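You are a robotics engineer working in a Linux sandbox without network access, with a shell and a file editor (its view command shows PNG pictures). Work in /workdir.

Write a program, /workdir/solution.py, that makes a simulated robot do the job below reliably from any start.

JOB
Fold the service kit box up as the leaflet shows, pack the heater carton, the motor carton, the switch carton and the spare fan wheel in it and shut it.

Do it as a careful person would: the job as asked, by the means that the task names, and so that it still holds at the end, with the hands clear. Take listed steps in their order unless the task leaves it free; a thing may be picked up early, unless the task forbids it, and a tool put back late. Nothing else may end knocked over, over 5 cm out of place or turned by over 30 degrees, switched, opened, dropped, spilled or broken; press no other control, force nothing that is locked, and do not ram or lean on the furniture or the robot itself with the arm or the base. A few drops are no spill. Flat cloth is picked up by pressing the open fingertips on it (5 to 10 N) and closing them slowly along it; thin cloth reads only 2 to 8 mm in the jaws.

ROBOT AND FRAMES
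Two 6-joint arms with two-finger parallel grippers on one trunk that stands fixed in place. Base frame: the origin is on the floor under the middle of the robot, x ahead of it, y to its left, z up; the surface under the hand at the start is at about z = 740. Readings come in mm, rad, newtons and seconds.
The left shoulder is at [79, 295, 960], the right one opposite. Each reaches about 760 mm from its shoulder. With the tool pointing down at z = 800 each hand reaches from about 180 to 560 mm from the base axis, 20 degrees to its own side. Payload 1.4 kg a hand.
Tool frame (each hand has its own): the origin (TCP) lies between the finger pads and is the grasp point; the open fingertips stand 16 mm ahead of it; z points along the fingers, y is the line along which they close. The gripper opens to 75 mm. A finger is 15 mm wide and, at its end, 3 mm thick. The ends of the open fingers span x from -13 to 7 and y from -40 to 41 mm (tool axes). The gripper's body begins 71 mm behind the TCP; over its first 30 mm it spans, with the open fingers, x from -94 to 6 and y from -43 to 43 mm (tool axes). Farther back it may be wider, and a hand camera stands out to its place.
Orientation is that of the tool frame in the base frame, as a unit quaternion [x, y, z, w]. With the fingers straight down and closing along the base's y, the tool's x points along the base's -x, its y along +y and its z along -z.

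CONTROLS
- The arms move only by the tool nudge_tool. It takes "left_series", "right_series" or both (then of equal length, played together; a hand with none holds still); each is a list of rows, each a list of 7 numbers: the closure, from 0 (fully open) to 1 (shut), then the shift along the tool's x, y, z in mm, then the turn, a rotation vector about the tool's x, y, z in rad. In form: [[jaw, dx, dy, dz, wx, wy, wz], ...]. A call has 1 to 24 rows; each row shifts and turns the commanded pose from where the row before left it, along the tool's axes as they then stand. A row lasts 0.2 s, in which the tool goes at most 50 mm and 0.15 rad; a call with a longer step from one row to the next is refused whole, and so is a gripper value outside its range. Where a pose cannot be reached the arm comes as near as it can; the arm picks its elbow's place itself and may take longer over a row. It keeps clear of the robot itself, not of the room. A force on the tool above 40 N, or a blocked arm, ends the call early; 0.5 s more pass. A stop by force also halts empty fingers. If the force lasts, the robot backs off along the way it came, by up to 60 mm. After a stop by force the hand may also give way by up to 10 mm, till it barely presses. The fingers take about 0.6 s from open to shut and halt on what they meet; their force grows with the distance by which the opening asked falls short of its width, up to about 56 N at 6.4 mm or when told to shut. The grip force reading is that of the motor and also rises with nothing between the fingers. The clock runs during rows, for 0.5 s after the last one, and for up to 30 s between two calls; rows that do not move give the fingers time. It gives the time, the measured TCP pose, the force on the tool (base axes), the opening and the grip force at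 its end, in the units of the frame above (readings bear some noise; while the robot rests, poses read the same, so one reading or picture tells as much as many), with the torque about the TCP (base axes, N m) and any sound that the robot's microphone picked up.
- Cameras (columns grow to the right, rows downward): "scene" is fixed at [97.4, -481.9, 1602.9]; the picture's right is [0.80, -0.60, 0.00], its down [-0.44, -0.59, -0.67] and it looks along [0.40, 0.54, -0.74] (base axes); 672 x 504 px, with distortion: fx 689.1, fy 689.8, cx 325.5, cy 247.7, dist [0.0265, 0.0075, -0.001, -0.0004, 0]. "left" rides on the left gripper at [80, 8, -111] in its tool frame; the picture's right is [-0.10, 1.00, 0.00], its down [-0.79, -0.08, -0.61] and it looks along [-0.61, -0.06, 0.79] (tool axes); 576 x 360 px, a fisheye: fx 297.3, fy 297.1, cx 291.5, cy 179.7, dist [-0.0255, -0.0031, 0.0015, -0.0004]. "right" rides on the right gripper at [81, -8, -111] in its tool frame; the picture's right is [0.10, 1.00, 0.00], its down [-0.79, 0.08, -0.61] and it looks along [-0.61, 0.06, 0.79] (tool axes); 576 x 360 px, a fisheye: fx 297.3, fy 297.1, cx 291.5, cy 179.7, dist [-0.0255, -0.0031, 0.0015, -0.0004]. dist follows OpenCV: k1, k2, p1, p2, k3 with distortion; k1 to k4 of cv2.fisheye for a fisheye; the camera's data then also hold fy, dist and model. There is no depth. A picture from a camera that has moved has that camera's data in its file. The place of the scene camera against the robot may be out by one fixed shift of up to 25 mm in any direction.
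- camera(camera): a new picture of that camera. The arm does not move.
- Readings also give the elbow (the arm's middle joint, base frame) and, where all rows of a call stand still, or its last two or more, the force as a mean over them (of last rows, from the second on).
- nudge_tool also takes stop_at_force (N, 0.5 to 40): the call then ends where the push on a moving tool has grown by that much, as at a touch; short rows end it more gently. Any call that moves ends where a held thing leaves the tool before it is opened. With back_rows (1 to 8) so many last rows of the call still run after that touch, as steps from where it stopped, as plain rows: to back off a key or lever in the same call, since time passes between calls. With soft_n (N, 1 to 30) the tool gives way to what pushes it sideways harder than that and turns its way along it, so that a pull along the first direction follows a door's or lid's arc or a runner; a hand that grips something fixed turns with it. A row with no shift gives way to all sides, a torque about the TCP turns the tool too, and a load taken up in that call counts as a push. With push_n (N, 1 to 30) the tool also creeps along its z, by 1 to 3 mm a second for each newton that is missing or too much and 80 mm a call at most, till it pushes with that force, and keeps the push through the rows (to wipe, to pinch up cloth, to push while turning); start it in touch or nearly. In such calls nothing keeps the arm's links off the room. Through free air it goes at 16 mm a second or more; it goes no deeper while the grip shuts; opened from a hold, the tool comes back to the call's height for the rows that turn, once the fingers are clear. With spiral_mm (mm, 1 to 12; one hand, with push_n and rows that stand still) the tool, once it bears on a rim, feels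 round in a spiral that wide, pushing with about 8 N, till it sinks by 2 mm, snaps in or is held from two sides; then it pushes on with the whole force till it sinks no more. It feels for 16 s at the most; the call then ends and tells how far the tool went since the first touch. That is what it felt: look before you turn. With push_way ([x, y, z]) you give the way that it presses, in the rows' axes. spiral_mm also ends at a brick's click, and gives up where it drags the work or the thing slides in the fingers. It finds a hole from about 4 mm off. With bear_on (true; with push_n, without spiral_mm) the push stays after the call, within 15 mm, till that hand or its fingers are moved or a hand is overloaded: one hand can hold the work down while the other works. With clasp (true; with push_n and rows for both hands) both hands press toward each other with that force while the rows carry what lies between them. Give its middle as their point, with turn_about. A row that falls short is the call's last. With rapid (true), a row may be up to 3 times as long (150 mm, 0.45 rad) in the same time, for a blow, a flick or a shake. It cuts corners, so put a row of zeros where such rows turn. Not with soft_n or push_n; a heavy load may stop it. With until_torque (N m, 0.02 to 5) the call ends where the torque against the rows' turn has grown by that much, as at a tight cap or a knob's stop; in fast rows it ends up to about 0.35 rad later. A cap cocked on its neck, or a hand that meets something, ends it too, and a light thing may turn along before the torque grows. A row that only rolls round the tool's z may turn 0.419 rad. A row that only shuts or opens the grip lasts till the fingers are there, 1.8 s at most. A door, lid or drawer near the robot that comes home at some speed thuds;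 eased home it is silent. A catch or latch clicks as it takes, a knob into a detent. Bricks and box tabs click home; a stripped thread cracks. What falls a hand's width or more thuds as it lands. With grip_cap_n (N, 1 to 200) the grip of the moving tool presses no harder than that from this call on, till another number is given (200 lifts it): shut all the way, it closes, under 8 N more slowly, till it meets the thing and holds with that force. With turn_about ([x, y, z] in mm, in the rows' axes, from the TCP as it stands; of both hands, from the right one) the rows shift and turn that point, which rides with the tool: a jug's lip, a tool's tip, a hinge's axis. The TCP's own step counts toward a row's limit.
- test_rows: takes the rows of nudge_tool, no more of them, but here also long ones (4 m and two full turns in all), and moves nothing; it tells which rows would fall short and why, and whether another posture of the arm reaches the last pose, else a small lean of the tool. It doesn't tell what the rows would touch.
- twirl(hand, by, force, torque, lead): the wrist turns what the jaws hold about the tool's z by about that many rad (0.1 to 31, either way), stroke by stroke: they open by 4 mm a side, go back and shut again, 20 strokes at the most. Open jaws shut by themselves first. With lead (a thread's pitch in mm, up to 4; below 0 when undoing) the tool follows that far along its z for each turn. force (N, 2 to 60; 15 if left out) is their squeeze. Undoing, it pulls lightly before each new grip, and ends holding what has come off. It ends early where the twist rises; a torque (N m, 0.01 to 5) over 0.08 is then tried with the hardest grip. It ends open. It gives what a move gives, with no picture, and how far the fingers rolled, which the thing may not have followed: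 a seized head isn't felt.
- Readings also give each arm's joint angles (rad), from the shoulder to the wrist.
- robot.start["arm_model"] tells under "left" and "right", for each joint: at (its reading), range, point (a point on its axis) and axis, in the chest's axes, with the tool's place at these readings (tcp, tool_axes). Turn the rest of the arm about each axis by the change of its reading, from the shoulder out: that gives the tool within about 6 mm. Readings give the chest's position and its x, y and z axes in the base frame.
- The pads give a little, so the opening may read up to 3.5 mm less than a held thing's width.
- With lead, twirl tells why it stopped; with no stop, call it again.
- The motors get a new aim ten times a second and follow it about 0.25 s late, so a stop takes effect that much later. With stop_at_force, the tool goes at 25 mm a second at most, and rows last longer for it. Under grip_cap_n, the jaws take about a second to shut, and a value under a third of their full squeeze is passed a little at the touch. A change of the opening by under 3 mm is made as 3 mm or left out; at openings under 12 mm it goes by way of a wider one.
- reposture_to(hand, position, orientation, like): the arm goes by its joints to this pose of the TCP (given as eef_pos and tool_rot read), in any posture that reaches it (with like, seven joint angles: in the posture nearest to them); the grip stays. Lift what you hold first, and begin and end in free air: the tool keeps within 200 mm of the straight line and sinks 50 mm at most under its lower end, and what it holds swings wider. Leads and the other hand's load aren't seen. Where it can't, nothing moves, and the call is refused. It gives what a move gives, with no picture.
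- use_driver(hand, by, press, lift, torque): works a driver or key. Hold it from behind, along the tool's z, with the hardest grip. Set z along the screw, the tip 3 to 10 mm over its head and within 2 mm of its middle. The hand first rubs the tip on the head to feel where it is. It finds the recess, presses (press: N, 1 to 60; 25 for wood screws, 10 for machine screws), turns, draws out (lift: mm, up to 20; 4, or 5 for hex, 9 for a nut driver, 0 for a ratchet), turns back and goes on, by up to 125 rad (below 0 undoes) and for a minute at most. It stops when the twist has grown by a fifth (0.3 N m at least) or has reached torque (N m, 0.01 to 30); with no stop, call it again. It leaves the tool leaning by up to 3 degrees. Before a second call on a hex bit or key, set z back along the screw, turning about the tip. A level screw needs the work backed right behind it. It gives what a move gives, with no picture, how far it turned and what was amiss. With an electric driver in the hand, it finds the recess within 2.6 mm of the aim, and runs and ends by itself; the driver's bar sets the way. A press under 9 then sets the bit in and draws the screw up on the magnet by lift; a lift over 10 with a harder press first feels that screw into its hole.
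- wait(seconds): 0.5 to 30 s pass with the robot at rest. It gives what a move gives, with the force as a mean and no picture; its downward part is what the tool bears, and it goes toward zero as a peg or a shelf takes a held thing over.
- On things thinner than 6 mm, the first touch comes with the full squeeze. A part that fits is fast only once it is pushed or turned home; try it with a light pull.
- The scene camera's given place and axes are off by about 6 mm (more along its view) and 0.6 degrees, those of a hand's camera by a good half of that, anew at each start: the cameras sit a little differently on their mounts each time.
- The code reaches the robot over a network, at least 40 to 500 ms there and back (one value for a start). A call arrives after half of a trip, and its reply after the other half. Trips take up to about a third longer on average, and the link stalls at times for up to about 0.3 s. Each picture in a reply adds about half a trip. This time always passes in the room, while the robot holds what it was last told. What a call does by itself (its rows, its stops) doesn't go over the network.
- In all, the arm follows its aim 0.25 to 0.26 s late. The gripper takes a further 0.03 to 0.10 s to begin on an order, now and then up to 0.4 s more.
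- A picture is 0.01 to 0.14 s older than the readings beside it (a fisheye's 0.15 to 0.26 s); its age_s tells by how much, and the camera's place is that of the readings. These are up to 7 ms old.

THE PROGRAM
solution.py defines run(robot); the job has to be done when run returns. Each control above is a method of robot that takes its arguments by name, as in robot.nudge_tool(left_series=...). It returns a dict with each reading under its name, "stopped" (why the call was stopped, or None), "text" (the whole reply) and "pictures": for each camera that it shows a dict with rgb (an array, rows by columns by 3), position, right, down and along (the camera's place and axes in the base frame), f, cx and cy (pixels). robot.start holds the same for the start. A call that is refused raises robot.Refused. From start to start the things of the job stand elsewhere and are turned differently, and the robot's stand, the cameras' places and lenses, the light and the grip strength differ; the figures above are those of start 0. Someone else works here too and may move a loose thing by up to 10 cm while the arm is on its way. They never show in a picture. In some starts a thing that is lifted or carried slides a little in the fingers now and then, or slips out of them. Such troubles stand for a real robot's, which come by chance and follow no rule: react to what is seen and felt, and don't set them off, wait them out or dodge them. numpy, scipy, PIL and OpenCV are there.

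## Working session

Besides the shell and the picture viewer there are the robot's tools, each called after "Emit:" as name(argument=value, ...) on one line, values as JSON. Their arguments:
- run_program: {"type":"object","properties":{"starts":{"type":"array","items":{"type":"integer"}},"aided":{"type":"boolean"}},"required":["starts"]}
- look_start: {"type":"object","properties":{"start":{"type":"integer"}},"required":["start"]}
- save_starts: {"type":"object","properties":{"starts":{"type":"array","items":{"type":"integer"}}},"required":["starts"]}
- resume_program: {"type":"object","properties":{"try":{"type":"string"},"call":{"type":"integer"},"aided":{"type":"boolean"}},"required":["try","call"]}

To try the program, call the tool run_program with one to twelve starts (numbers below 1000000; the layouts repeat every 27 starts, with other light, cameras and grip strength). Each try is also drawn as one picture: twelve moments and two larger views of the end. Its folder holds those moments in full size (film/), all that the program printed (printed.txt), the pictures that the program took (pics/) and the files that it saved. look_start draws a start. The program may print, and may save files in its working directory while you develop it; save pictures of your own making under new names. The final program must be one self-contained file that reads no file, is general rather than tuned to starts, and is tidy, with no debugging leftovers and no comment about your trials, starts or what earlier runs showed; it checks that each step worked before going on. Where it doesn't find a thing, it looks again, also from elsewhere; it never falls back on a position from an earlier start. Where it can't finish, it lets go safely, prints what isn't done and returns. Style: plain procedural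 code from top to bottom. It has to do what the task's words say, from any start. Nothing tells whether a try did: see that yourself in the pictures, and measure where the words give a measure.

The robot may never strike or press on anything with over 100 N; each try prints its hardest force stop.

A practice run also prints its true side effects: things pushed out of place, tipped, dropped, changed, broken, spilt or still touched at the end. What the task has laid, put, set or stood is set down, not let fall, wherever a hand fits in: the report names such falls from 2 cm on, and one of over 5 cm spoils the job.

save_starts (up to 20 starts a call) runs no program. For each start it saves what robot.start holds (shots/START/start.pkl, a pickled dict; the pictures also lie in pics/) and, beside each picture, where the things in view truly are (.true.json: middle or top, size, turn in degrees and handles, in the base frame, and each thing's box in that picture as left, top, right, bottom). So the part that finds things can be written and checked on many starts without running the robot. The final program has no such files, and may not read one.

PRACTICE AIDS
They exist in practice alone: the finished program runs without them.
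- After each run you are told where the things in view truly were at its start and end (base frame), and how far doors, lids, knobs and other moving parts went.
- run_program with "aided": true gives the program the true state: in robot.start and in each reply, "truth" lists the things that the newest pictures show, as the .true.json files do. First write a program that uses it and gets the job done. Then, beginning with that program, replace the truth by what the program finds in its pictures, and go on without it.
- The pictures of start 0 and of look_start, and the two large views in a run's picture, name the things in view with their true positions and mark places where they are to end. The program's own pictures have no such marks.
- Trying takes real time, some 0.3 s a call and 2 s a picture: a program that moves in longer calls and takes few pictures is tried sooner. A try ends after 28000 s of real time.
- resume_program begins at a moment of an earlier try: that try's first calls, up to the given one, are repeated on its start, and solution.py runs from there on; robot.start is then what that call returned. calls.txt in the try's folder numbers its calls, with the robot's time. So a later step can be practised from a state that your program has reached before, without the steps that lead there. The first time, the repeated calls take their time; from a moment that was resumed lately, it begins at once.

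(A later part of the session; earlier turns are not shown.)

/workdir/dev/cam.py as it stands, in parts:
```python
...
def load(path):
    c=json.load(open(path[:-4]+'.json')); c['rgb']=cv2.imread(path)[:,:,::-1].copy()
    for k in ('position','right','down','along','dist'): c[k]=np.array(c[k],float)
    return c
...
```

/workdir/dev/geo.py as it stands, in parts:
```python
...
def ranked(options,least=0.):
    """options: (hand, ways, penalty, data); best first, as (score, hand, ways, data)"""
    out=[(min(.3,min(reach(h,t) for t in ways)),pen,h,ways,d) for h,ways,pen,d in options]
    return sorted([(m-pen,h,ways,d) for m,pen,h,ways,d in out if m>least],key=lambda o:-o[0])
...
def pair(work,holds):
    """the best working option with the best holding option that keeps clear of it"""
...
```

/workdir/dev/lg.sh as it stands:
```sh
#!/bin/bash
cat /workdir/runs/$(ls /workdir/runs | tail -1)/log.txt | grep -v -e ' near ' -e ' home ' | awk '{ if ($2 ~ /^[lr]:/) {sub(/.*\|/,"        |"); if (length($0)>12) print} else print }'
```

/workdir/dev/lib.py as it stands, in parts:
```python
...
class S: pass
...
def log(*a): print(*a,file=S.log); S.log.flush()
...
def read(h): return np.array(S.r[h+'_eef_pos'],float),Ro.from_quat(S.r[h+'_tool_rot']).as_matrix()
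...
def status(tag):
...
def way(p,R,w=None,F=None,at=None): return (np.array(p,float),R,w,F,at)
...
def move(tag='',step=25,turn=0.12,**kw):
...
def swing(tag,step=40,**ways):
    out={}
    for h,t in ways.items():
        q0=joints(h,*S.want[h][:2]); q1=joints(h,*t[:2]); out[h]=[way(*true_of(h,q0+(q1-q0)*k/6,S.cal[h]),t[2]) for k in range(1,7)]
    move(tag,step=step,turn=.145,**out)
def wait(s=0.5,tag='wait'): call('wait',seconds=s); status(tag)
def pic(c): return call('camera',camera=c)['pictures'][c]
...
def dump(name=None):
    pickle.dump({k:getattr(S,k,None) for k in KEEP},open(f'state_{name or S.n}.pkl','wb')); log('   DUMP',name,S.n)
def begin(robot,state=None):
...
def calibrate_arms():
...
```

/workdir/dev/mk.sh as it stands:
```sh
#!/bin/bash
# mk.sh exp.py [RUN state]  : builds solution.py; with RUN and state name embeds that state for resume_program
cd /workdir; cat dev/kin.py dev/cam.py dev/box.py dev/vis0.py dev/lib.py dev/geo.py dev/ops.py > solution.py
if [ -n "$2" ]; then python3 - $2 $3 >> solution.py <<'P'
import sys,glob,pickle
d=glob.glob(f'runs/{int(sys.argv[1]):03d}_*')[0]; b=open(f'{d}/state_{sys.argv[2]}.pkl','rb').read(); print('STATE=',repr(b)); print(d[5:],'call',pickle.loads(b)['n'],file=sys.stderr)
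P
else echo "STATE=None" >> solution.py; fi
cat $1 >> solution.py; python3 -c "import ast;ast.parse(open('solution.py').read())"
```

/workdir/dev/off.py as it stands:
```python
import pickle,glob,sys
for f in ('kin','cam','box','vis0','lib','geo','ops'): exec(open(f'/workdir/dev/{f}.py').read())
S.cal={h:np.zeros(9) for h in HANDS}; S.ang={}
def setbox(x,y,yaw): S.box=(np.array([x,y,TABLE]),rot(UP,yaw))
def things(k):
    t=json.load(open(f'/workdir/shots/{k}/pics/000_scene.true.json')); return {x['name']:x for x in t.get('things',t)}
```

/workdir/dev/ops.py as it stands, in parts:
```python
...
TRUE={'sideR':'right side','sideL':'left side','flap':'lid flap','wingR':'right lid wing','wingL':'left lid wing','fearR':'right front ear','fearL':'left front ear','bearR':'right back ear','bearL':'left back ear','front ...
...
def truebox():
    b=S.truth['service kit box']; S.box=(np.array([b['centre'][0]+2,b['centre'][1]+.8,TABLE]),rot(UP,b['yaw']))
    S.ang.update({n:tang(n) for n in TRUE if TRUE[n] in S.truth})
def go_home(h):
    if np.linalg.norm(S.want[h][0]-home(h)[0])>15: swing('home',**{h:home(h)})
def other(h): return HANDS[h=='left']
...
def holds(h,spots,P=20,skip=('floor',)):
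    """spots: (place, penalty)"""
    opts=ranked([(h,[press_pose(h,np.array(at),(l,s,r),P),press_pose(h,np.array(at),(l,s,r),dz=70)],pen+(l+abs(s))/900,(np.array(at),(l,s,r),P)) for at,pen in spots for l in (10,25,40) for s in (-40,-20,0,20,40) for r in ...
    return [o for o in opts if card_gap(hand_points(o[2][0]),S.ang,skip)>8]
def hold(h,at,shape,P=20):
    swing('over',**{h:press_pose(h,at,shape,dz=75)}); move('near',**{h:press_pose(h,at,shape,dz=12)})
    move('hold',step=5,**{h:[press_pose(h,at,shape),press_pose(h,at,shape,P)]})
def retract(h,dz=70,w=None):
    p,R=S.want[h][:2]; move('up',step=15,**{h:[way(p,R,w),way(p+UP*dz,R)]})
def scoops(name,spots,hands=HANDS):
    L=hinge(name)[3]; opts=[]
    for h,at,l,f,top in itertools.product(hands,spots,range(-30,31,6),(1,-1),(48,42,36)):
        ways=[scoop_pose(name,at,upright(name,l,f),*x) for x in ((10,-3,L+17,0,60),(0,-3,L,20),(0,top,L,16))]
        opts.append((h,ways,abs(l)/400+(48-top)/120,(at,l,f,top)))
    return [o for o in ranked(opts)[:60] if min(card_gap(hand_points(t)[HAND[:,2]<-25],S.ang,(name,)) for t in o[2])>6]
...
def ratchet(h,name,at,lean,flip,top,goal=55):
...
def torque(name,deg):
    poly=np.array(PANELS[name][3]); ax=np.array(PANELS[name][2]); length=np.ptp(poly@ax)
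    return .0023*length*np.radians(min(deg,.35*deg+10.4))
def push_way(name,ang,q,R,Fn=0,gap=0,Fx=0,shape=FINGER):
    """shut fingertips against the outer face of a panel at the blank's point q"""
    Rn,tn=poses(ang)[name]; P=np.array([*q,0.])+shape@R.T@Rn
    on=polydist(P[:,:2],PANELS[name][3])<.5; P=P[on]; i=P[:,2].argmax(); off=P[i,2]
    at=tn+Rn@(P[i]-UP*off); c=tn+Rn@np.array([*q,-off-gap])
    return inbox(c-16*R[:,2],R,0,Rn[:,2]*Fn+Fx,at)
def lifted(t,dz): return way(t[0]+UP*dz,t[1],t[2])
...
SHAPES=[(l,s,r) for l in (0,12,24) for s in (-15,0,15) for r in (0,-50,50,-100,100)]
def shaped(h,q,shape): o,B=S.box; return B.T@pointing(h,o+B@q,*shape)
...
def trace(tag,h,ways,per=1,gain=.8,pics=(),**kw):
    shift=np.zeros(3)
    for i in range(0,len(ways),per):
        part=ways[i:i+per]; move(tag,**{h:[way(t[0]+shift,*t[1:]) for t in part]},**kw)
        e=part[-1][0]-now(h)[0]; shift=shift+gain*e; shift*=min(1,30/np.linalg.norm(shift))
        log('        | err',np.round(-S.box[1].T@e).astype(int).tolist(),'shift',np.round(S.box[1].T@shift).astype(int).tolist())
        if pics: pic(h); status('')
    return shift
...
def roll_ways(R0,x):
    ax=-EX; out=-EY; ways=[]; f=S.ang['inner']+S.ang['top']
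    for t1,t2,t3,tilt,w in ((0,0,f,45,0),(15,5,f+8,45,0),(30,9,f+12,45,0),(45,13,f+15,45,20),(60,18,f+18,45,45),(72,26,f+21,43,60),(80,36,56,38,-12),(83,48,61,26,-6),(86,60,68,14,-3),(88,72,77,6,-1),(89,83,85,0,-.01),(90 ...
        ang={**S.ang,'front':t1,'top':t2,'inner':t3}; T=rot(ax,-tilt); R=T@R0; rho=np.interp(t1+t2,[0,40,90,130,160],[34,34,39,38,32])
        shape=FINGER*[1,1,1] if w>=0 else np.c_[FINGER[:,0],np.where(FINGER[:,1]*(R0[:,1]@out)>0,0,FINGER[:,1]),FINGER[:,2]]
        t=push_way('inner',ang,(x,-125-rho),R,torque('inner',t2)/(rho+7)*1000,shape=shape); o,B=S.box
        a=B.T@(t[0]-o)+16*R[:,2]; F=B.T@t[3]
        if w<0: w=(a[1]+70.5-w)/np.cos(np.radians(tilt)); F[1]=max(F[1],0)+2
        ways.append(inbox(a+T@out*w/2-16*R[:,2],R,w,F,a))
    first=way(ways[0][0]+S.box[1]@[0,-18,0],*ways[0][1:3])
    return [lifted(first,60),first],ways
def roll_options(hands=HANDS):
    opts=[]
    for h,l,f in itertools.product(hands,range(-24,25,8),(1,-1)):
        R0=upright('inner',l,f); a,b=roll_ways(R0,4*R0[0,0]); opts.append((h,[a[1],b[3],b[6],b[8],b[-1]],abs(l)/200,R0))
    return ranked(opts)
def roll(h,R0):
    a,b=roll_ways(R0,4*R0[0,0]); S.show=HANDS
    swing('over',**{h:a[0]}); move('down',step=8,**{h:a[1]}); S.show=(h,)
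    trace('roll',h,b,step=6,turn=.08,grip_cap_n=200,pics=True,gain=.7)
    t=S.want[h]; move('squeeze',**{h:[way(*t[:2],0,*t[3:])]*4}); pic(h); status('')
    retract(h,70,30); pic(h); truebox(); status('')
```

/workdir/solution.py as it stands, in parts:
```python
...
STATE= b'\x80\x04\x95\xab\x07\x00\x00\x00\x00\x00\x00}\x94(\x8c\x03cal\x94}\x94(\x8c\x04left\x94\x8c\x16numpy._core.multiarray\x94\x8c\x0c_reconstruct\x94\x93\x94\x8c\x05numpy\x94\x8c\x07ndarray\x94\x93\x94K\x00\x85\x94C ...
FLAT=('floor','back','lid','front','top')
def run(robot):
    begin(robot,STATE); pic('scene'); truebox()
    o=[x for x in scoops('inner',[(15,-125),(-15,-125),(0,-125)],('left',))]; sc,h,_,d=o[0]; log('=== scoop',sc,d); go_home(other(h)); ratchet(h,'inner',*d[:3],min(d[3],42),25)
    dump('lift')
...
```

Emit:
resume_program(try="038_start5", call=152, aided=true)

```text
start 5: the program ran to its end; ended at 591 s after 126 calls; force stops 0; side effects: svc box inner is still touched; picture: runs/039_start5/film.png
truly, at the start (base frame, mm): service kit box middle [423.0, 6.0, 741.0], turned 172.0 degrees; heater carton middle [442.0, 275.0, 753.0], turned 2.0 degrees; service kit box inside top [422.0, 4.0, 743.0], turned 172.0 degrees; motor carton middle [692.0, 149.0, 753.0], turned -20.0 degrees; switch carton middle [465.0, -357.0, 751.0], turned -180.0 degrees; spare fan wheel middle [513.0, -282.0, 748.0], turned -163.0 degrees; service kit box right side middle [312.0, 20.0, 741.0], turned to 0.0 degrees (shut 90.0, open 0.0); service kit box right front ear middle [325.0, 114.0, 741.0], turned to -0.0 degrees (shut 90.0, open 0.0); service kit box right lid wing middle [299.0, -165.0, 741.0], turned to 0.0 degrees (shut 90.0, open 0.0); service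 kit box right back ear middle [300.0, -72.0, 741.0], turned to 0.0 degrees (shut 90.0, open 0.0); service kit box lid middle [399.0, -175.0, 741.0], turned to -0.0 degrees (shut 90.0, open 0.0); service kit box back wall middle [410.0, -87.0, 741.0], turned to -0.0 degrees (shut 90.0, open 0.0); service kit box front wall middle [435.0, 99.0, 741.0], turned to -0.0 degrees (shut 90.0, open 0.0); service kit box wall top middle [439.0, 126.0, 741.0], turned to -0.0 degrees (shut 90.0, open 0.0); service kit box lid flap middle [388.0, -258.0, 741.0], turned to 0.0 degrees (shut 90.0, open 0.0); service kit box inner wall middle [442.0, 153.0, 741.0], turned to -0.0 degrees (shut 90.0, open 0.0)
truly, at the end (base frame, mm): service kit box middle [414.0, 0.0, 742.0], turned -170.0 degrees; heater carton middle [442.0, 275.0, 753.0], turned 2.0 degrees; service kit box inside top [414.0, -1.0, 743.0], turned -170.0 degrees; motor carton middle [692.0, 149.0, 753.0], turned -20.0 degrees; switch carton middle [465.0, -357.0, 751.0], turned -180.0 degrees; spare fan wheel middle [515.0, -294.0, 748.0], turned -170.0 degrees; service kit box inner wall middle [395.0, 99.0, 814.0], turned to 26.4 degrees (shut 90.0, open 0.0); service kit box wall top middle [396.0, 95.0, 787.0], turned to 1.1 degrees (shut 90.0, open 0.0); service kit box front wall middle [399.0, 81.0, 763.0], turned to 58.3 degrees (shut 90.0, open 0.0); service kit box right back ear middle [358.0, -82.0, 774.0], turned to 79.2 degrees (shut 90.0, open 0.0); service kit box right side middle [320.0, -17.0, 765.0], turned to 69.0 degrees (shut 90.0, open 0.0); service kit box left front ear middle [470.0, 82.0, 776.0], turned to 81.5 degrees (shut 90.0, open 0.0); service kit box right front ear middle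 [333.0, 58.0, 775.0], turned to 78.2 degrees (shut 90.0, open 0.0); service kit box back wall middle [431.0, -92.0, 741.0], turned to 0.1 degrees (shut 90.0, open 0.0); service kit box left back ear middle [497.0, -57.0, 775.0], turned to 78.0 degrees (shut 90.0, open 0.0); service kit box left side middle [509.0, 18.0, 764.0], turned to 65.4 degrees (shut 90.0, open 0.0)
truly, parts that move: service kit box right side turns from 90 (shut) to 0 (open) degrees: 0 at the start, 0 to 144.3 on the way, 69 at the end; service kit box right front ear turns from 90 (shut) to 0 (open) degrees: -0 at the start, -21.3 to 152.6 on the way, 78.2 at the end; service kit box right lid wing turns from 90 (shut) to 0 (open) degrees: 0 at the start, 0 to 0.2 on the way, 0.2 at the end; service kit box right back ear turns from 90 (shut) to 0 (open) degrees: 0 at the start, -21.3 to 154.8 on the way, 79.2 at the end; service kit box lid turns from 90 (shut) to 0 (open) degrees: -0 at the start, -0 to 2.6 on the way, 0 at the end; service kit box back wall turns from 90 (shut) to 0 (open) degrees: -0 at the start, -5.6 to 3.8 on the way, 0.1 at the end; service kit box front wall turns from 90 (shut) to 0 (open) degrees: -0 at the start, -0.2 to 92.3 on the way, 58.3 at the end; service kit box wall top turns from 90 (shut) to 0 (open) degrees: -0 at the start, -5.2 to 8.6 on the way, 1.1 at the end
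```

```bash
cd /workdir; dev/lg.sh | grep -v -e ' over ' -e ' up ' -e ' down ' -e ' hold ' -e pair | awk '/=== ear/{e=1} /DUMP ears/{e=0} !e||/ back /' | cut -c1-150
```

```text
=== scoop 0.21999999999999997 ((15, -125), -12, -1, 42)
  stroke 17 42
#157 close l:[22,-154,-1] e[6,-8,-4] F[-1,-1,16] o43 g15 | 409 29 742 y-170 t0 
#158 tilt l:[19,-144,19] e[3,-3,1] F[5,-1,16] o41 g13 |  iwl=59 wt=3
#160 ease l:[16,-149,18] e[1,0,0] F[-1,-1,0] o62 g0 | 409 27 742 y-169 t0 iwl=28
   DUMP lift 162
=== side sideR
#168 arc r:[103,33,31] e[-2,-2,2] F[2,1,0] o0 g43 |  rs=79
        | err [-2, -2, 2] shift [1, 1, -2]
#170 arc r:[81,34,34] e[-7,-3,3] F[4,1,0] o0 g43 |  rs=109
        | err [-5, -1, 1] shift [6, 3, -3]
#172 arc r:[60,30,32] e[-18,-7,5] F[9,4,4] o0 g43 |  rs=136 rbe=-2 rfe=-2
        | err [-12, -4, 3] shift [15, 6, -5]
#174 arc r:[59,31,28] e[-18,-10,13] F[3,-1,8] o0 g43 |  rs=141 rbe=-12 rfe=-12
        | err [-2, -4, 8] shift [17, 9, -11]
#176 arc r:[57,30,26] e[-21,-13,17] F[2,-2,11] o0 g43 |  rs=144 rbe=-21 rfe=-21
        | err [-4, -4, 6] shift [20, 12, -16]
#178 back r:[108,37,89] e[0,2,-2] F[0,1,-1] o0 g44 |  rs=81 rbe=-7 rfe=-7
=== side sideL
#188 arc l:[-101,-38,26] e[2,-3,-4] F[2,-3,1] o0 g46 | 409 27 742 y-169 t0 ls=86
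        | err [2, -3, -4] shift [-1, 3, 3]
#190 arc l:[-78,-38,30] e[8,-6,-6] F[-4,1,-1] o0 g46 | 409 27 741 y-169 t0 ls=114
        | err [7, -3, -2] shift [-7, 5, 5]
#192 arc l:[-58,-36,28] e[20,-5,-6] F[0,-3,4] o0 g46 |  ls=138 lfe=-3 lbe=-4
        | err [13, 0, -1] shift [-18, 5, 6]
#194 arc l:[-70,-36,17] e[10,-6,-10] F[-3,-1,6] o0 g46 |  lfe=-5 lbe=-5
        | err [-8, 0, -4] shift [-11, 6, 9]
#196 arc l:[-68,-36,19] e[6,-6,-11] F[-5,1,5] o0 g46 |  
        | err [-6, 0, -2] shift [-7, 6, 11]
#198 back l:[-108,-37,86] e[2,-2,-5] F[4,-3,-1] o0 g46 |  ls=80 lfe=-1 lbe=-1
   DUMP sides 202
#212 back r:[52,89,94] e[0,-1,-3] F[3,0,-2] o0 g46 |  rbe=79
#220 back r:[-51,89,94] e[1,0,-3] F[-4,-1,-2] o0 g46 |  lbe=78 ls=66
#233 back l:[58,-93,100] e[2,-1,-2] F[3,-2,-2] o0 g0 |  rfe=78
#241 back l:[-59,-92,101] e[0,-2,-4] F[0,0,-2] o0 g0 |  lfe=82
   DUMP ears 243
#250 roll l:[4,-162,10] e[0,-2,1] F[-1,-1,1] o0 g0 |  
        | err [0, -2, 1] shift [0, 1, -1]
#252 roll l:[3,-147,37] e[0,-2,-4] F[-1,-1,-3] o0 g0 |  iwl=38 wt=5 fwl=11
        | err [0, -1, -5] shift [0, 2, 3]
#254 roll l:[4,-130,60] e[0,-4,-5] F[0,-1,-2] o0 g0 | 408 27 741 y-169 t0 iwl=42 wt=7 fwl=26
        | err [0, -2, -3] shift [0, 3, 5]
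#256 roll l:[5,-111,72] e[1,-3,-4] F[1,-3,-1] o20 g0 |  iwl=47 wt=9 fwl=42
        | err [1, 0, 1] shift [-1, 3, 4]
#258 roll l:[3,-95,68] e[0,-6,-3] F[-3,-3,0] o45 g0 |  iwl=42 wt=7 fwl=39
        | err [0, -3, 1] shift [-1, 5, 3]
#260 roll l:[5,-88,48] e[1,-19,-12] F[2,-7,3] o60 g2 |  iwl=28 wt=2 fwl=35
        | err [1, -13, -9] shift [-1, 15, 9]
#262 roll l:[8,-62,37] e[5,-17,-16] F[4,-5,1] o58 g2 |  wt=1 fwl=53 iwl=28
        | err [4, -2, -7] shift [-4, 16, 14]
#264 roll l:[8,-57,35] e[7,-17,-17] F[1,-4,-2] o49 g2 |  fwl=67 rfe=80
        | err [4, -1, -3] shift [-6, 17, 16]
#266 roll l:[8,-55,33] e[10,-16,-15] F[2,-4,-1] o38 g1 | 409 27 741 y-169 t0 fwl=78 rfe=85 lfe=84
        | err [3, 1, 1] shift [-9, 16, 15]
#268 roll l:[7,-57,31] e[11,-14,-10] F[7,-9,1] o27 g2 |  fwl=86 rfe=88 lfe=88
        | err [2, 2, 5] shift [-10, 15, 11]
#270 roll l:[6,-59,30] e[11,-11,-2] F[5,-6,1] o16 g1 |  wt=-2 fwl=91 iwl=22 rfe=92 lfe=93
        | err [1, 3, 9] shift [-11, 12, 5]
#272 roll l:[4,-63,28] e[10,-9,4] F[0,-2,1] o10 g2 |  wt=-3 iwl=17 lfe=92
        | err [-1, 3, 9] shift [-11, 10, -2]
#274 squeeze l:[3,-65,28] e[10,-11,5] F[0,-2,4] o2 g60 |  wt=-5 fwl=92 iwl=10 rfe=96 lfe=95
   DUMP tray 278
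```

```bash
cd /workdir
python3 - <<'E'
s=open('dev/ops.py').read()
a=s.index("    for t1,t2,t3,tilt,w in (("); b=s.index("\n",a)
s=s[:a]+"    for t1,t2,t3,rho,tilt,w in ((0,0,f,34,45,0),(15,5,f+8,29,45,0),(32,8,f+11,24,45,0),(52,10,f+13,22,45,0),(72,13,f+15,22,45,14),(90,16,f+17,22,42,42),(91,28,55,25,34,-6),(90,42,62,29,24,-4),(89,56,68,32,14,-2),(89,70,78,33,6,-1),(89,82,85,32,0,-.01),(90,90,90,30,0,-.01)):"+s[b:]
s=s.replace("; rho=np.interp(t1+t2,[0,40,90,130,160],[34,34,39,38,32])","")
s=s.replace("torque('inner',t2)/(rho+7)*1000","min(torque('front',t1)/(rho+7+49*np.cos(np.radians(t2+t3)))*1000 if t1+t2<110 else 99,torque('inner',t3)/rho*1000)")
s+='''
def nudge_side(h,name):
    s=1 if name[-1]=='R' else -1; opts=[]; q=(s*(86.5+32),-35)
    for shape in SHAPES:
        R=shaped(h,np.array([*q,0]),shape); P=lambda th,*x:push_way(name,{**S.ang,name:th},q,R,*x)
        first=P(S.ang[name],0,12); opts.append((h,[lifted(first,70),first,P(92,3),P(78,0,12),lifted(P(78,0,12),70)],(shape[0]+abs(shape[1]))/200,0))
    return ranked(opts)
def nudge(h,w):
    swing('over',**{h:w[0]}); move('nudge',step=10,**{h:w[1:3]+w[2:3]}); pic(h); status(''); move('back',step=15,**{h:w[3:]}); pic(h); truebox(); status('')
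'''
open('dev/ops.py','w').write(s)
E
cat > dev/e1.py <<'E'
FLAT=('floor','back','lid','front','top')
def run(robot):
    begin(robot,STATE); pic('scene'); truebox()
    w,hk=pair(roll_options(('left',)),holds('right',[((x,y,3),abs(x)/1000) for x in (-30,0,30) for y in (10,25)])); go_home('left'); hold('right',*hk[3]); S.show=('left',)
    for n in ('sideL','sideR'): nudge('left',pair(nudge_side('left',n),[hk])[0][2])
    dump('nudged')
    roll('left',w[3]); retract('right'); dump('tray')
E
cat > /tmp/t.py <<'E'
exec(open('/workdir/dev/off.py').read())
st=pickle.load(open('/workdir/runs/039_start5/state_ears.pkl','rb'))
for k,v in st.items(): setattr(S,k,v)
S.log=sys.stdout
w,hk=pair(roll_options(('left',)),holds('right',[((x,y,3),abs(x)/1000) for x in (-30,0,30) for y in (10,25)]))
for n in ('sideL','sideR'): pair(nudge_side('left',n),[hk])
o,B=S.box
for t in roll_ways(w[3],0)[1]: print(np.round(B.T@(t[4]-o)),np.round(B.T@(t[0]+16*t[1][:,2]-o)),round(t[2]),np.round(B.T@t[3],1))
E
python3 /tmp/t.py; dev/mk.sh dev/e1.py 39 ears
```

```text
   pair -0.0 0.19 left [[1.0, -0.1, 0.1], [0.1, 0.7, -0.7]] 0.18 (array([30, 25,  3]), (25, 40, 0), 20) 33.0
   pair 0.04 0.18 left [[0.9, 0.3, -0.2], [-0.3, 0.2, -0.9]] 0.18 (array([30, 25,  3]), (25, 40, 0), 20) 37.0
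   pair 0.14 0.24 left [[0.8, 0.6, 0.0], [-0.1, 0.2, -1.0]] 0.18 (array([30, 25,  3]), (25, 40, 0), 20) 65.0
[   0. -160.    8.] [   0. -160.    8.] 0 [0. 0. 0.]
[  -0. -143.   38.] [  -0. -143.   38.] 0 [-0.   1.2  0.8]
[  -0. -125.   55.] [  -0. -125.   55.] 0 [-0.   2.3  0.5]
[   0. -101.   68.] [   0. -101.   68.] 0 [-0.   3.2 -0.7]
[  0. -73.  74.] [  0. -78.  69.] 14 [-0.   3.5 -2.7]
[ -0. -49.  70.] [  0. -65.  56.] 42 [ 0.   2.7 -4.8]
[  0. -40.  61.] [  0. -58.  49.] 44 [-0.   2.8 -7.8]
[  0. -36.  51.] [  0. -55.  42.] 42 [-0.   2.  -7.1]
[  0. -36.  39.] [  0. -54.  34.] 37 [ 0.   2.  -5.9]
[  0. -44.  26.] [  0. -58.  25.] 28 [ 0.   2.  -4.1]
[  0. -54.  21.] [ -0. -62.  21.] 17 [-0.  2. -2.]
[  0. -61.  21.] [ -0. -66.  21.] 10 [ 0.  2. -0.]039_start5 call 243
```

Emit:
resume_program(try="039_start5", call=243, aided=true)

```text
start 5: the program ran to its end; ended at 610 s after 46 calls; force stops 0; side effects: svc box inner is still touched; picture: runs/040_start5/film.png
truly, at the start (base frame, mm): service kit box middle [423.0, 6.0, 741.0], turned 172.0 degrees; heater carton middle [442.0, 275.0, 753.0], turned 2.0 degrees; service kit box inside top [422.0, 4.0, 743.0], turned 172.0 degrees; motor carton middle [692.0, 149.0, 753.0], turned -20.0 degrees; switch carton middle [465.0, -357.0, 751.0], turned -180.0 degrees; spare fan wheel middle [513.0, -282.0, 748.0], turned -163.0 degrees; service kit box right side middle [312.0, 20.0, 741.0], turned to 0.0 degrees (shut 90.0, open 0.0); service kit box right front ear middle [325.0, 114.0, 741.0], turned to -0.0 degrees (shut 90.0, open 0.0); service kit box right lid wing middle [299.0, -165.0, 741.0], turned to 0.0 degrees (shut 90.0, open 0.0); service kit box right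 back ear middle [300.0, -72.0, 741.0], turned to 0.0 degrees (shut 90.0, open 0.0); service kit box lid middle [399.0, -175.0, 741.0], turned to -0.0 degrees (shut 90.0, open 0.0); service kit box back wall middle [410.0, -87.0, 741.0], turned to -0.0 degrees (shut 90.0, open 0.0); service kit box front wall middle [435.0, 99.0, 741.0], turned to -0.0 degrees (shut 90.0, open 0.0); service kit box wall top middle [439.0, 126.0, 741.0], turned to -0.0 degrees (shut 90.0, open 0.0); service kit box lid flap middle [388.0, -258.0, 741.0], turned to 0.0 degrees (shut 90.0, open 0.0); service kit box inner wall middle [442.0, 153.0, 741.0], turned to -0.0 degrees (shut 90.0, open 0.0)
truly, at the end (base frame, mm): service kit box middle [407.0, 28.0, 741.0], turned -169.0 degrees; heater carton middle [442.0, 275.0, 753.0], turned 2.0 degrees; service kit box inside top [408.0, 26.0, 743.0], turned -169.0 degrees; motor carton middle [692.0, 149.0, 753.0], turned -20.0 degrees; switch carton middle [465.0, -357.0, 751.0], turned -180.0 degrees; spare fan wheel middle [513.0, -282.0, 748.0], turned -163.0 degrees; service kit box inner wall middle [395.0, 90.0, 797.0], turned to 92.6 degrees (shut 90.0, open 0.0); service kit box wall top middle [390.0, 113.0, 791.0], turned to 10.0 degrees (shut 90.0, open 0.0); service kit box front wall middle [392.0, 104.0, 765.0], turned to 69.1 degrees (shut 90.0, open 0.0); service kit box right back ear middle [359.0, -54.0, 770.0], turned to 79.3 degrees (shut 90.0, open 0.0); service kit box right front ear middle [334.0, 83.0, 770.0], turned to 85.3 degrees (shut 90.0, open 0.0); service kit box left front ear middle [455.0, 107.0, 770.0], turned to 84.9 degrees (shut 90.0, open 0.0); service kit box right side middle [319.0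, 10.0, 766.0], turned to 81.7 degrees (shut 90.0, open 0.0); service kit box back wall middle [426.0, -64.0, 742.0], turned to 0.0 degrees (shut 90.0, open 0.0); service kit box left back ear middle [484.0, -30.0, 770.0], turned to 78.1 degrees (shut 90.0, open 0.0); service kit box left side middle [496.0, 45.0, 766.0], turned to 80.6 degrees (shut 90.0, open 0.0)
truly, parts that move: service kit box right side turns from 90 (shut) to 0 (open) degrees: 0 at the start, 0 to 144.3 on the way, 81.7 at the end; service kit box right front ear turns from 90 (shut) to 0 (open) degrees: -0 at the start, -21.3 to 152.6 on the way, 85.3 at the end; service kit box right lid wing turns from 90 (shut) to 0 (open) degrees: 0 at the start, 0 to 0.2 on the way, 0.2 at the end; service kit box right back ear turns from 90 (shut) to 0 (open) degrees: 0 at the start, -21.3 to 154.8 on the way, 79.3 at the end; service kit box lid turns from 90 (shut) to 0 (open) degrees: -0 at the start, -0 to 2.6 on the way, -0 at the end; service kit box back wall turns from 90 (shut) to 0 (open) degrees: -0 at the start, -5.6 to 3.8 on the way, 0 at the end; service kit box front wall turns from 90 (shut) to 0 (open) degrees: -0 at the start, -0.2 to 91.1 on the way, 69.1 at the end; service kit box wall top turns from 90 (shut) to 0 (open) degrees: -0 at the start, -0.3 to 19.4 on the way, 10 at the end
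```

```bash
cd /workdir; dev/lg.sh | grep -v -e ' over ' -e ' up ' -e ' down ' -e ' hold ' -e pair | cut -c1-150
```

```text
#250 nudge l:[-98,-41,28] e[1,-6,-6] F[-5,0,0] o0 g0 | 408 28 741 y-169 t0 ls=92
#252 back l:[-124,-38,91] e[0,-3,-5] F[-5,4,-2] o0 g0 |  ls=80
#255 nudge l:[102,-34,34] e[-1,1,0] F[4,-1,-1] o0 g0 |  rs=92
#257 back l:[129,-36,92] e[0,-1,-3] F[0,0,-1] o0 g0 |  rs=81
   DUMP nudged 258
#261 roll l:[5,-164,7] e[1,-4,-1] F[-2,1,0] o0 g0 |  
        | err [1, -4, -1] shift [-1, 3, 1]
#263 roll l:[5,-144,36] e[2,-4,-3] F[0,-2,0] o0 g0 |  iwl=42 wt=6 fwl=9
        | err [1, -1, -2] shift [-1, 3, 2]
#265 roll l:[4,-125,54] e[1,-4,-3] F[-1,-3,-2] o0 g0 |  iwl=52 wt=10 fwl=21
        | err [0, 0, -1] shift [-1, 4, 3]
#267 roll l:[3,-99,69] e[1,-2,-2] F[0,-2,-1] o0 g0 |  iwl=55 wt=11 fwl=42
        | err [0, 2, 1] shift [-1, 2, 2]
#269 roll l:[3,-76,72] e[0,0,0] F[6,-3,4] o14 g0 |  iwl=54 fwl=63 rs=78 lfe=83 rfe=82 ls=80
        | err [-1, 2, 2] shift [-1, 1, 1]
#271 roll l:[2,-63,60] e[-1,0,3] F[6,-3,5] o42 g1 |  iwl=57 fwl=77 lfe=86 rs=78 rfe=86 ls=79
        | err [-2, 1, 3] shift [1, 0, -2]
#273 roll l:[1,-57,45] e[-3,1,-2] F[1,0,5] o45 g1 |  wt=13 iwl=80 fwl=82 lfe=88 rfe=87
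        | err [-2, 1, -4] shift [2, -1, 1]
#275 roll l:[2,-52,43] e[-4,3,0] F[2,-1,6] o42 g2 |  wt=10 iwl=87 fwl=88 lfe=90 rfe=95 rs=79
        | err [-2, 2, 1] shift [4, -2, 0]
#277 roll l:[2,-50,44] e[-5,6,9] F[4,-5,10] o38 g6 |  wt=7 iwl=91 fwl=91 lfe=94 rfe=99 rs=80 ls=80
        | err [-2, 3, 9] shift [5, -5, -6]
#279 roll l:[2,-54,46] e[-7,8,27] F[2,-5,14] o29 g12 |  wt=5 iwl=99 lfe=93 rfe=97 rs=82 ls=80
        | err [-2, 3, 21] shift [6, -7, -21]
#281 roll l:[2,-58,41] e[-8,9,41] F[0,-4,18] o21 g54 |  wt=10 iwl=116 fwl=90 lfe=90 rfe=90 rs=83 ls=83
        | err [-2, 3, 20] shift [6, -7, -28]
#283 roll l:[2,-60,41] e[-8,11,49] F[0,-4,20] o18 g42 |  wt=14 iwl=119 rs=84 ls=84
        | err [-2, 4, 20] shift [5, -7, -29]
#285 squeeze l:[2,-61,41] e[-8,10,49] F[-2,-4,19] o14 g60 |  wt=19 iwl=122 rs=85 ls=85
   DUMP tray 289
```

```bash
cd /workdir
cat > /tmp/t.py <<'E'
exec(open('/workdir/dev/off.py').read())
for k in range(27):
    t=things(k); b=t['service kit box']; print(k,b['centre'][:2],b['yaw'],' '.join(f"{n[:2]}{t[n]['centre'][:2]}" for n in t if n.split()[0] in('heater','motor','switch','spare')).replace('.0','').replace(', ',','))
E
python3 /tmp/t.py
```

```text
0 [467.0, 147.0] 162.0 he[605,404] mo[699,87] sw[654,-62] sp[519,-305]
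1 [511.0, 88.0] 179.0 he[481,478] mo[572,407] sw[534,-333] sp[454,-291]
2 [456.0, -67.0] -170.0 he[696,70] mo[268,73] sw[260,-146] sp[301,-318]
3 [475.0, -21.0] -168.0 he[529,262] mo[389,259] sw[357,-325] sp[568,-410]
4 [454.0, 202.0] -157.0 he[342,440] mo[687,346] sw[424,-135] sp[657,-297]
5 [423.0, 6.0] 172.0 he[442,275] mo[692,149] sw[465,-357] sp[513,-282]
6 [533.0, -31.0] 151.0 he[529,322] mo[349,339] sw[574,-357] sp[625,-237]
7 [468.0, 103.0] -165.0 he[442,449] mo[761,452] sw[412,-212] sp[377,-316]
8 [424.0, 187.0] 26.0 he[595,535] mo[645,148] sw[486,-315] sp[346,-251]
9 [484.0, -34.0] -152.0 he[422,252] mo[713,84] sw[432,-364] sp[401,-283]
10 [454.0, -14.0] -33.0 he[425,335] mo[245,333] sw[271,-198] sp[480,-258]
11 [476.0, 96.0] -149.0 he[379,539] mo[506,407] sw[343,-269] sp[380,-144]
12 [515.0, -73.0] 38.0 he[657,289] mo[633,182] sw[472,-325] sp[390,-333]
13 [434.0, 150.0] 177.0 he[377,499] mo[574,391] sw[313,-214] sp[586,-106]
14 [480.0, 86.0] -173.0 he[370,356] mo[560,330] sw[300,-122] sp[638,-204]
15 [455.0, -31.0] 157.0 he[677,142] mo[319,290] sw[545,-570] sp[292,-404]
16 [496.0, 13.0] 10.0 he[593,374] mo[462,330] sw[407,-293] sp[555,-395]
17 [402.0, 181.0] 8.0 he[611,357] mo[478,480] sw[533,-162] sp[307,-187]
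18 [337.0, 145.0] 139.0 he[315,459] mo[564,453] sw[408,-160] sp[532,-163]
19 [365.0, -55.0] -177.0 he[357,214] mo[585,-88] sw[570,-512] sp[539,-348]
20 [490.0, 21.0] -8.0 he[511,430] mo[337,398] sw[294,-43] sp[549,-240]
21 [422.0, 133.0] -158.0 he[424,477] mo[576,374] sw[602,-188] sp[644,131]
22 [442.0, -182.0] -14.0 he[449,270] mo[654,211] sw[509,-365] sp[591,-410]
23 [440.0, 39.0] -20.0 he[471,377] mo[614,411] sw[407,-181] sp[444,-367]
24 [506.0, 156.0] -177.0 he[287,259] mo[503,417] sw[625,-267] sp[354,-341]
25 [519.0, 36.0] 114.0 he[375,425] mo[588,378] sw[598,-238] sp[324,-224]
26 [411.0, 146.0] -173.0 he[345,362] mo[616,331] sw[382,-192] sp[296,-179]
```

```bash
cd /workdir; cat > dev/e1.py <<'E'
def run(robot):
    begin(robot,STATE); calibrate_arms(); S.ang={n:0 for n in TRUE}; F='left' if S.box[1][1,1]<0 else 'right'; K=other(F)
    sc,h,_,d=scoops('inner',[(15,-125),(-15,-125),(0,-125)],(F,))[0]; log('=== scoop',sc,d); ratchet(h,'inner',*d[:3],min(d[3],42),22)
    w,hk=pair(roll_options((F,)),holds(K,[((x,y,3),abs(x)/1000) for x in (-30,0,30) for y in (10,25)])); go_home(F); hold(K,*hk[3]); S.show=(F,)
    a,b=roll_ways(w[3],4*w[3][0,0]); swing('over',**{h:a[0]}); move('down',step=8,**{h:a[1]})
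    trace('roll',h,b[:6],step=6,turn=.08,grip_cap_n=200,pics=True,gain=.7); S.shown={}; status('before')
    wait(25); pic(h); status('after')
    move('back',step=8,**{h:[way(*t[:3]) for t in b[4:1:-1]]+[lifted(a[1],60)]}); pic(h); status('free'); wait(20); pic(h); status('later')
E
dev/mk.sh dev/e1.py
```

```text
(no output)
```

Emit:
run_program(starts=[3,23], aided=true)

```text
start 3: the program ran to its end; ended at 172 s after 64 calls; force stops 0; side effects: svc box is still touched; picture: runs/041_start3/film.png
truly, at the start (base frame, mm): service kit box middle [475.0, -21.0, 741.0], turned -168.0 degrees; heater carton middle [529.0, 262.0, 753.0], turned 134.0 degrees; service kit box inside top [475.0, -23.0, 743.0], turned -168.0 degrees; motor carton middle [389.0, 259.0, 753.0], turned 144.0 degrees; switch carton middle [357.0, -325.0, 751.0], turned -134.0 degrees; spare fan wheel middle [568.0, -410.0, 748.0], turned 53.0 degrees; service kit box right back ear middle [386.0, -136.0, 741.0], turned to 0.0 degrees (shut 90.0, open 0.0); service kit box right front ear middle [346.0, 48.0, 741.0], turned to -0.0 degrees (shut 90.0, open 0.0); service kit box right side middle [366.0, -45.0, 741.0], turned to -0.0 degrees (shut 90.0, open 0.0); service kit box right lid wing middle [417.0, -223.0, 741.0], turned to 0.0 degrees (shut 90.0, open 0.0); service kit box inner wall middle [443.0, 125.0, 741.0], turned to 0.0 degrees (shut 90.0, open 0.0); service kit box wall top middle [449.0, 98.0, 741.0], turned to -0.0 degrees (shut 90.0, open 0.0); service kit box back wall middle [495.0, -112.0, 741.0], turned to -0.0 degrees (shut 90.0, open 0.0); service kit box front wall middle [455.0, 71.0, 741.0], turned to -0.0 degrees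 (shut 90.0, open 0.0); service kit box lid middle [514.0, -199.0, 741.0], turned to -0.0 degrees (shut 90.0, open 0.0); service kit box lid flap middle [532.0, -281.0, 741.0], turned to 0.0 degrees (shut 90.0, open 0.0)
truly, at the end (base frame, mm): service kit box middle [478.0, -25.0, 741.0], turned -168.0 degrees; heater carton middle [529.0, 262.0, 753.0], turned 134.0 degrees; service kit box inside top [478.0, -26.0, 743.0], turned -168.0 degrees; motor carton middle [389.0, 259.0, 753.0], turned 144.0 degrees; switch carton middle [357.0, -325.0, 751.0], turned -134.0 degrees; spare fan wheel middle [568.0, -410.0, 748.0], turned 53.0 degrees; service kit box back wall middle [497.0, -117.0, 741.0], turned to 0.0 degrees (shut 90.0, open 0.0); service kit box inner wall middle [455.0, 86.0, 805.0], turned to 28.7 degrees (shut 90.0, open 0.0); service kit box wall top middle [456.0, 79.0, 779.0], turned to 1.4 degrees (shut 90.0, open 0.0); service kit box right side middle [369.0, -47.0, 742.0], turned to 0.0 degrees (shut 90.0, open 0.0); service kit box front wall middle [460.0, 60.0, 759.0], turned to 46.1 degrees (shut 90.0, open 0.0); service kit box right back ear middle [388.0, -139.0, 742.0], turned to 0.1 degrees (shut 90.0, open 0.0); service kit box left side middle [587.0, -2.0, 742.0], turned to 0.0 degrees (shut 90.0, open 0.0); service kit box left back ear middle [605.0, -93.0, 742.0], turned to 0.1 degrees (shut 90.0, open 0.0); service kit box lid middle [515.0, -203.0, 741.0], turned to -0.0 degrees (shut 90.0, open 0.0); service kit box right front ear middle [350.0, 46.0, 742.0], turned to 0.0 degrees (shut 90.0, open 0.0)
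truly, parts that move: service kit box right back ear turns from 90 (shut) to 0 (open) degrees: 0 at the start, 0 to 0.1 on the way, 0.1 at the end; service kit box right front ear turns from 90 (shut) to 0 (open) degrees: -0 at the start, -0 to -0 on the way, 0 at the end; service kit box right side turns from 90 (shut) to 0 (open) degrees: -0 at the start, -0 to -0 on the way, 0 at the end; service kit box right lid wing turns from 90 (shut) to 0 (open) degrees: 0 at the start, 0 to 0 on the way, 0 at the end; service kit box inner wall turns from 90 (shut) to 0 (open) degrees: 0 at the start, 0 to 54 on the way, 28.7 at the end; service kit box wall top turns from 90 (shut) to 0 (open) degrees: -0 at the start, -0.5 to 11.8 on the way, 1.4 at the end; service kit box back wall turns from 90 (shut) to 0 (open) degrees: -0 at the start, -0 to -0 on the way, 0 at the end; service kit box front wall turns from 90 (shut) to 0 (open) degrees: -0 at the start, -0.2 to 80.8 on the way, 46.1 at the end

start 23: the program ran to its end; ended at 166 s after 64 calls; force stops 0; side effects: svc box is still touched; picture: runs/041_start23/film.png
truly, at the start (base frame, mm): service kit box middle [440.0, 39.0, 741.0], turned -20.0 degrees; heater carton middle [471.0, 377.0, 753.0], turned 165.0 degrees; service kit box inside top [441.0, 41.0, 743.0], turned -20.0 degrees; motor carton middle [614.0, 411.0, 753.0], turned 65.0 degrees; switch carton middle [407.0, -181.0, 751.0], turned -27.0 degrees; spare fan wheel middle [444.0, -367.0, 748.0], turned 85.0 degrees; service kit box left front ear middle [303.0, -12.0, 741.0], turned to -0.0 degrees (shut 90.0, open 0.0); service kit box inner wall middle [389.0, -101.0, 741.0], turned to 0.0 degrees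 (shut 90.0, open 0.0); service kit box wall top middle [398.0, -75.0, 741.0], turned to -0.0 degrees (shut 90.0, open 0.0); service kit box front wall middle [408.0, -49.0, 741.0], turned to -0.0 degrees (shut 90.0, open 0.0); service kit box left side middle [336.0, 77.0, 741.0], turned to -0.0 degrees (shut 90.0, open 0.0); service kit box right front ear middle [512.0, -89.0, 741.0], turned to -0.0 degrees (shut 90.0, open 0.0); service kit box right side middle [545.0, 0.0, 741.0], turned to -0.0 degrees (shut 90.0, open 0.0); service kit box left back ear middle [369.0, 165.0, 741.0], turned to 0.0 degrees (shut 90.0, open 0.0); service kit box back wall middle [473.0, 127.0, 741.0], turned to -0.0 degrees (shut 90.0, open 0.0); service kit box right back ear middle [577.0, 88.0, 741.0], turned to 0.0 degrees (shut 90.0, open 0.0)
truly, at the end (base frame, mm): service kit box middle [440.0, 38.0, 741.0], turned -20.0 degrees; heater carton middle [471.0, 377.0, 753.0], turned 165.0 degrees; service kit box inside top [441.0, 39.0, 743.0], turned -20.0 degrees; motor carton middle [614.0, 411.0, 753.0], turned 65.0 degrees; switch carton middle [408.0, -180.0, 751.0], turned -29.0 degrees; spare fan wheel middle [444.0, -367.0, 748.0], turned 85.0 degrees; service kit box back wall middle [473.0, 126.0, 742.0], turned to 0.0 degrees (shut 90.0, open 0.0); service kit box inner wall middle [402.0, -68.0, 806.0], turned to 27.5 degrees (shut 90.0, open 0.0); service kit box left side middle [336.0, 76.0, 742.0], turned to 0.0 degrees (shut 90.0, open 0.0); service kit box wall top middle [404.0, -60.0, 780.0], turned to 1.4 degrees (shut 90.0, open 0.0); service kit box left back ear middle [368.0, 164.0, 742.0], turned to 0.0 degrees (shut 90.0, open 0.0); service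 kit box front wall middle [411.0, -43.0, 760.0], turned to 47.3 degrees (shut 90.0, open 0.0); service kit box lid middle [503.0, 209.0, 742.0], turned to -0.0 degrees (shut 90.0, open 0.0); service kit box right side middle [545.0, 0.0, 742.0], turned to 0.0 degrees (shut 90.0, open 0.0); service kit box right back ear middle [577.0, 87.0, 742.0], turned to 0.0 degrees (shut 90.0, open 0.0); service kit box left front ear middle [303.0, -13.0, 742.0], turned to 0.0 degrees (shut 90.0, open 0.0)
truly, parts that move: service kit box left front ear turns from 90 (shut) to 0 (open) degrees: -0 at the start, -0 to -0 on the way, 0 at the end; service kit box inner wall turns from 90 (shut) to 0 (open) degrees: 0 at the start, 0 to 53.6 on the way, 27.5 at the end; service kit box wall top turns from 90 (shut) to 0 (open) degrees: -0 at the start, -0.5 to 12.1 on the way, 1.4 at the end; service kit box front wall turns from 90 (shut) to 0 (open) degrees: -0 at the start, -0.2 to 82.6 on the way, 47.3 at the end; service kit box left side turns from 90 (shut) to 0 (open) degrees: -0 at the start, -0 to -0 on the way, 0 at the end; service kit box right front ear turns from 90 (shut) to 0 (open) degrees: -0 at the start, -0 to -0 on the way, 0 at the end; service kit box right side turns from 90 (shut) to 0 (open) degrees: -0 at the start, -0 to -0 on the way, 0 at the end; service kit box left back ear turns from 90 (shut) to 0 (open) degrees: 0 at the start, 0 to 0 on the way, 0 at the end
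```

```bash
cd /workdir; for d in $(ls runs | tail -2); do echo $d; sed -n '/=== scoop/,$p' runs/$d/log.txt | grep -E 'iwl|wt=|fwl|STOP|roll|after|later' | cut -c1-130; done
```

```text
041_start23
#24 tilt r:[-17,-147,19] e[-1,-4,1] F[-3,-5,16] o42 g16 |  iwl=34 wt=3
#26 ease r:[-14,-150,16] e[1,-2,-2] F[1,2,-2] o62 g0 | 441 39 742 y-20 t0 iwl=12
#30 tilt r:[-15,-148,19] e[0,-2,-1] F[-2,-1,16] o46 g11 |  iwl=45 wt=9
#32 ease r:[-13,-149,18] e[1,-1,-1] F[2,3,-2] o62 g0 | 440 37 742 y-20 t0 iwl=19
#36 tilt r:[-14,-147,18] e[1,-2,-1] F[-2,-1,15] o41 g14 | 439 35 742 y-20 t0 iwl=54 wt=5
#38 ease r:[-13,-149,18] e[2,-1,-1] F[1,3,-1] o62 g0 | 440 38 742 y-20 t0 iwl=25
#47 roll r:[-4,-163,9] e[0,-3,2] F[-1,-1,0] o0 g1 |  
#49 roll r:[-3,-147,32] e[0,-5,-3] F[-1,-2,-4] o0 g1 |  iwl=41 wt=7 fwl=6
#51 roll r:[-3,-127,52] e[1,-6,-5] F[0,-4,-1] o0 g0 |  iwl=52 wt=12 fwl=19
#53 roll r:[-3,-98,72] e[2,-2,-1] F[0,-3,0] o0 g0 |  iwl=51 wt=11 fwl=47
#55 roll r:[-2,-75,75] e[3,1,4] F[-2,-4,4] o14 g0 |  iwl=49 wt=10 fwl=67
#57 roll r:[-1,-63,61] e[5,2,6] F[-2,-2,5] o42 g1 |  iwl=52 wt=11 fwl=82
#58 before r:[-1,-63,61] e[5,2,6] F[-2,-2,5] o42 g1 |  iwl=52 wt=11 fwl=82
#59 wait r:[-1,-62,62] e[5,3,6] F[0,-2,5] o42 g1 |  iwl=51 fwl=83
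#60 after r:[-1,-62,62] e[5,3,6] F[0,-2,5] o42 g1 |  
#61 back r:[-2,-179,65] e[2,-1,-1] F[1,1,-1] o0 g40 |  iwl=28 wt=2 fwl=47
#64 later r:[-3,-179,65] e[1,-1,-1] F[0,0,-1] o0 g41 |  
041_start3
#24 tilt l:[19,-147,18] e[4,-4,-1] F[3,-1,14] o41 g14 |  iwl=34 wt=4
#26 ease l:[15,-149,18] e[0,0,-2] F[-2,2,0] o62 g0 | 477 -26 742 y-168 t0 iwl=11
#30 tilt l:[19,-147,17] e[3,-2,-3] F[4,-3,15] o43 g10 |  iwl=45 wt=4
#32 ease l:[15,-148,18] e[0,0,-2] F[-1,3,-2] o62 g0 | 477 -24 742 y-168 t0 iwl=19
#36 tilt l:[18,-144,16] e[3,-2,-2] F[3,0,15] o42 g10 |  iwl=54 wt=4
#38 ease l:[15,-149,17] e[0,-1,-2] F[-4,5,-2] o62 g0 | 478 -25 742 y-168 t0 iwl=25
#47 roll l:[5,-162,7] e[1,-2,1] F[3,-1,1] o0 g0 |  
#49 roll l:[4,-146,34] e[0,-3,-2] F[0,-2,-1] o0 g0 |  iwl=39 wt=7 fwl=8
#51 roll l:[4,-127,52] e[0,-4,-4] F[2,-5,-1] o0 g0 |  iwl=50 wt=11 fwl=20
#53 roll l:[4,-99,71] e[0,0,-1] F[0,-3,0] o0 g0 |  iwl=51 fwl=44
#55 roll l:[5,-76,74] e[1,2,3] F[2,-3,3] o14 g0 |  iwl=48 wt=11 fwl=65
#57 roll l:[4,-62,60] e[1,4,4] F[1,-1,6] o42 g1 |  iwl=53 wt=12 fwl=80
#58 before l:[4,-62,60] e[1,4,4] F[1,-1,6] o42 g1 |  iwl=53 wt=12 fwl=80
#60 after l:[4,-62,60] e[1,4,4] F[1,-2,5] o42 g1 |  
#61 back l:[3,-179,62] e[-1,0,-3] F[-1,1,-2] o0 g42 |  iwl=29 wt=2 fwl=46
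#64 later l:[3,-180,63] e[-1,-1,-3] F[0,0,0] o0 g43 |  
```

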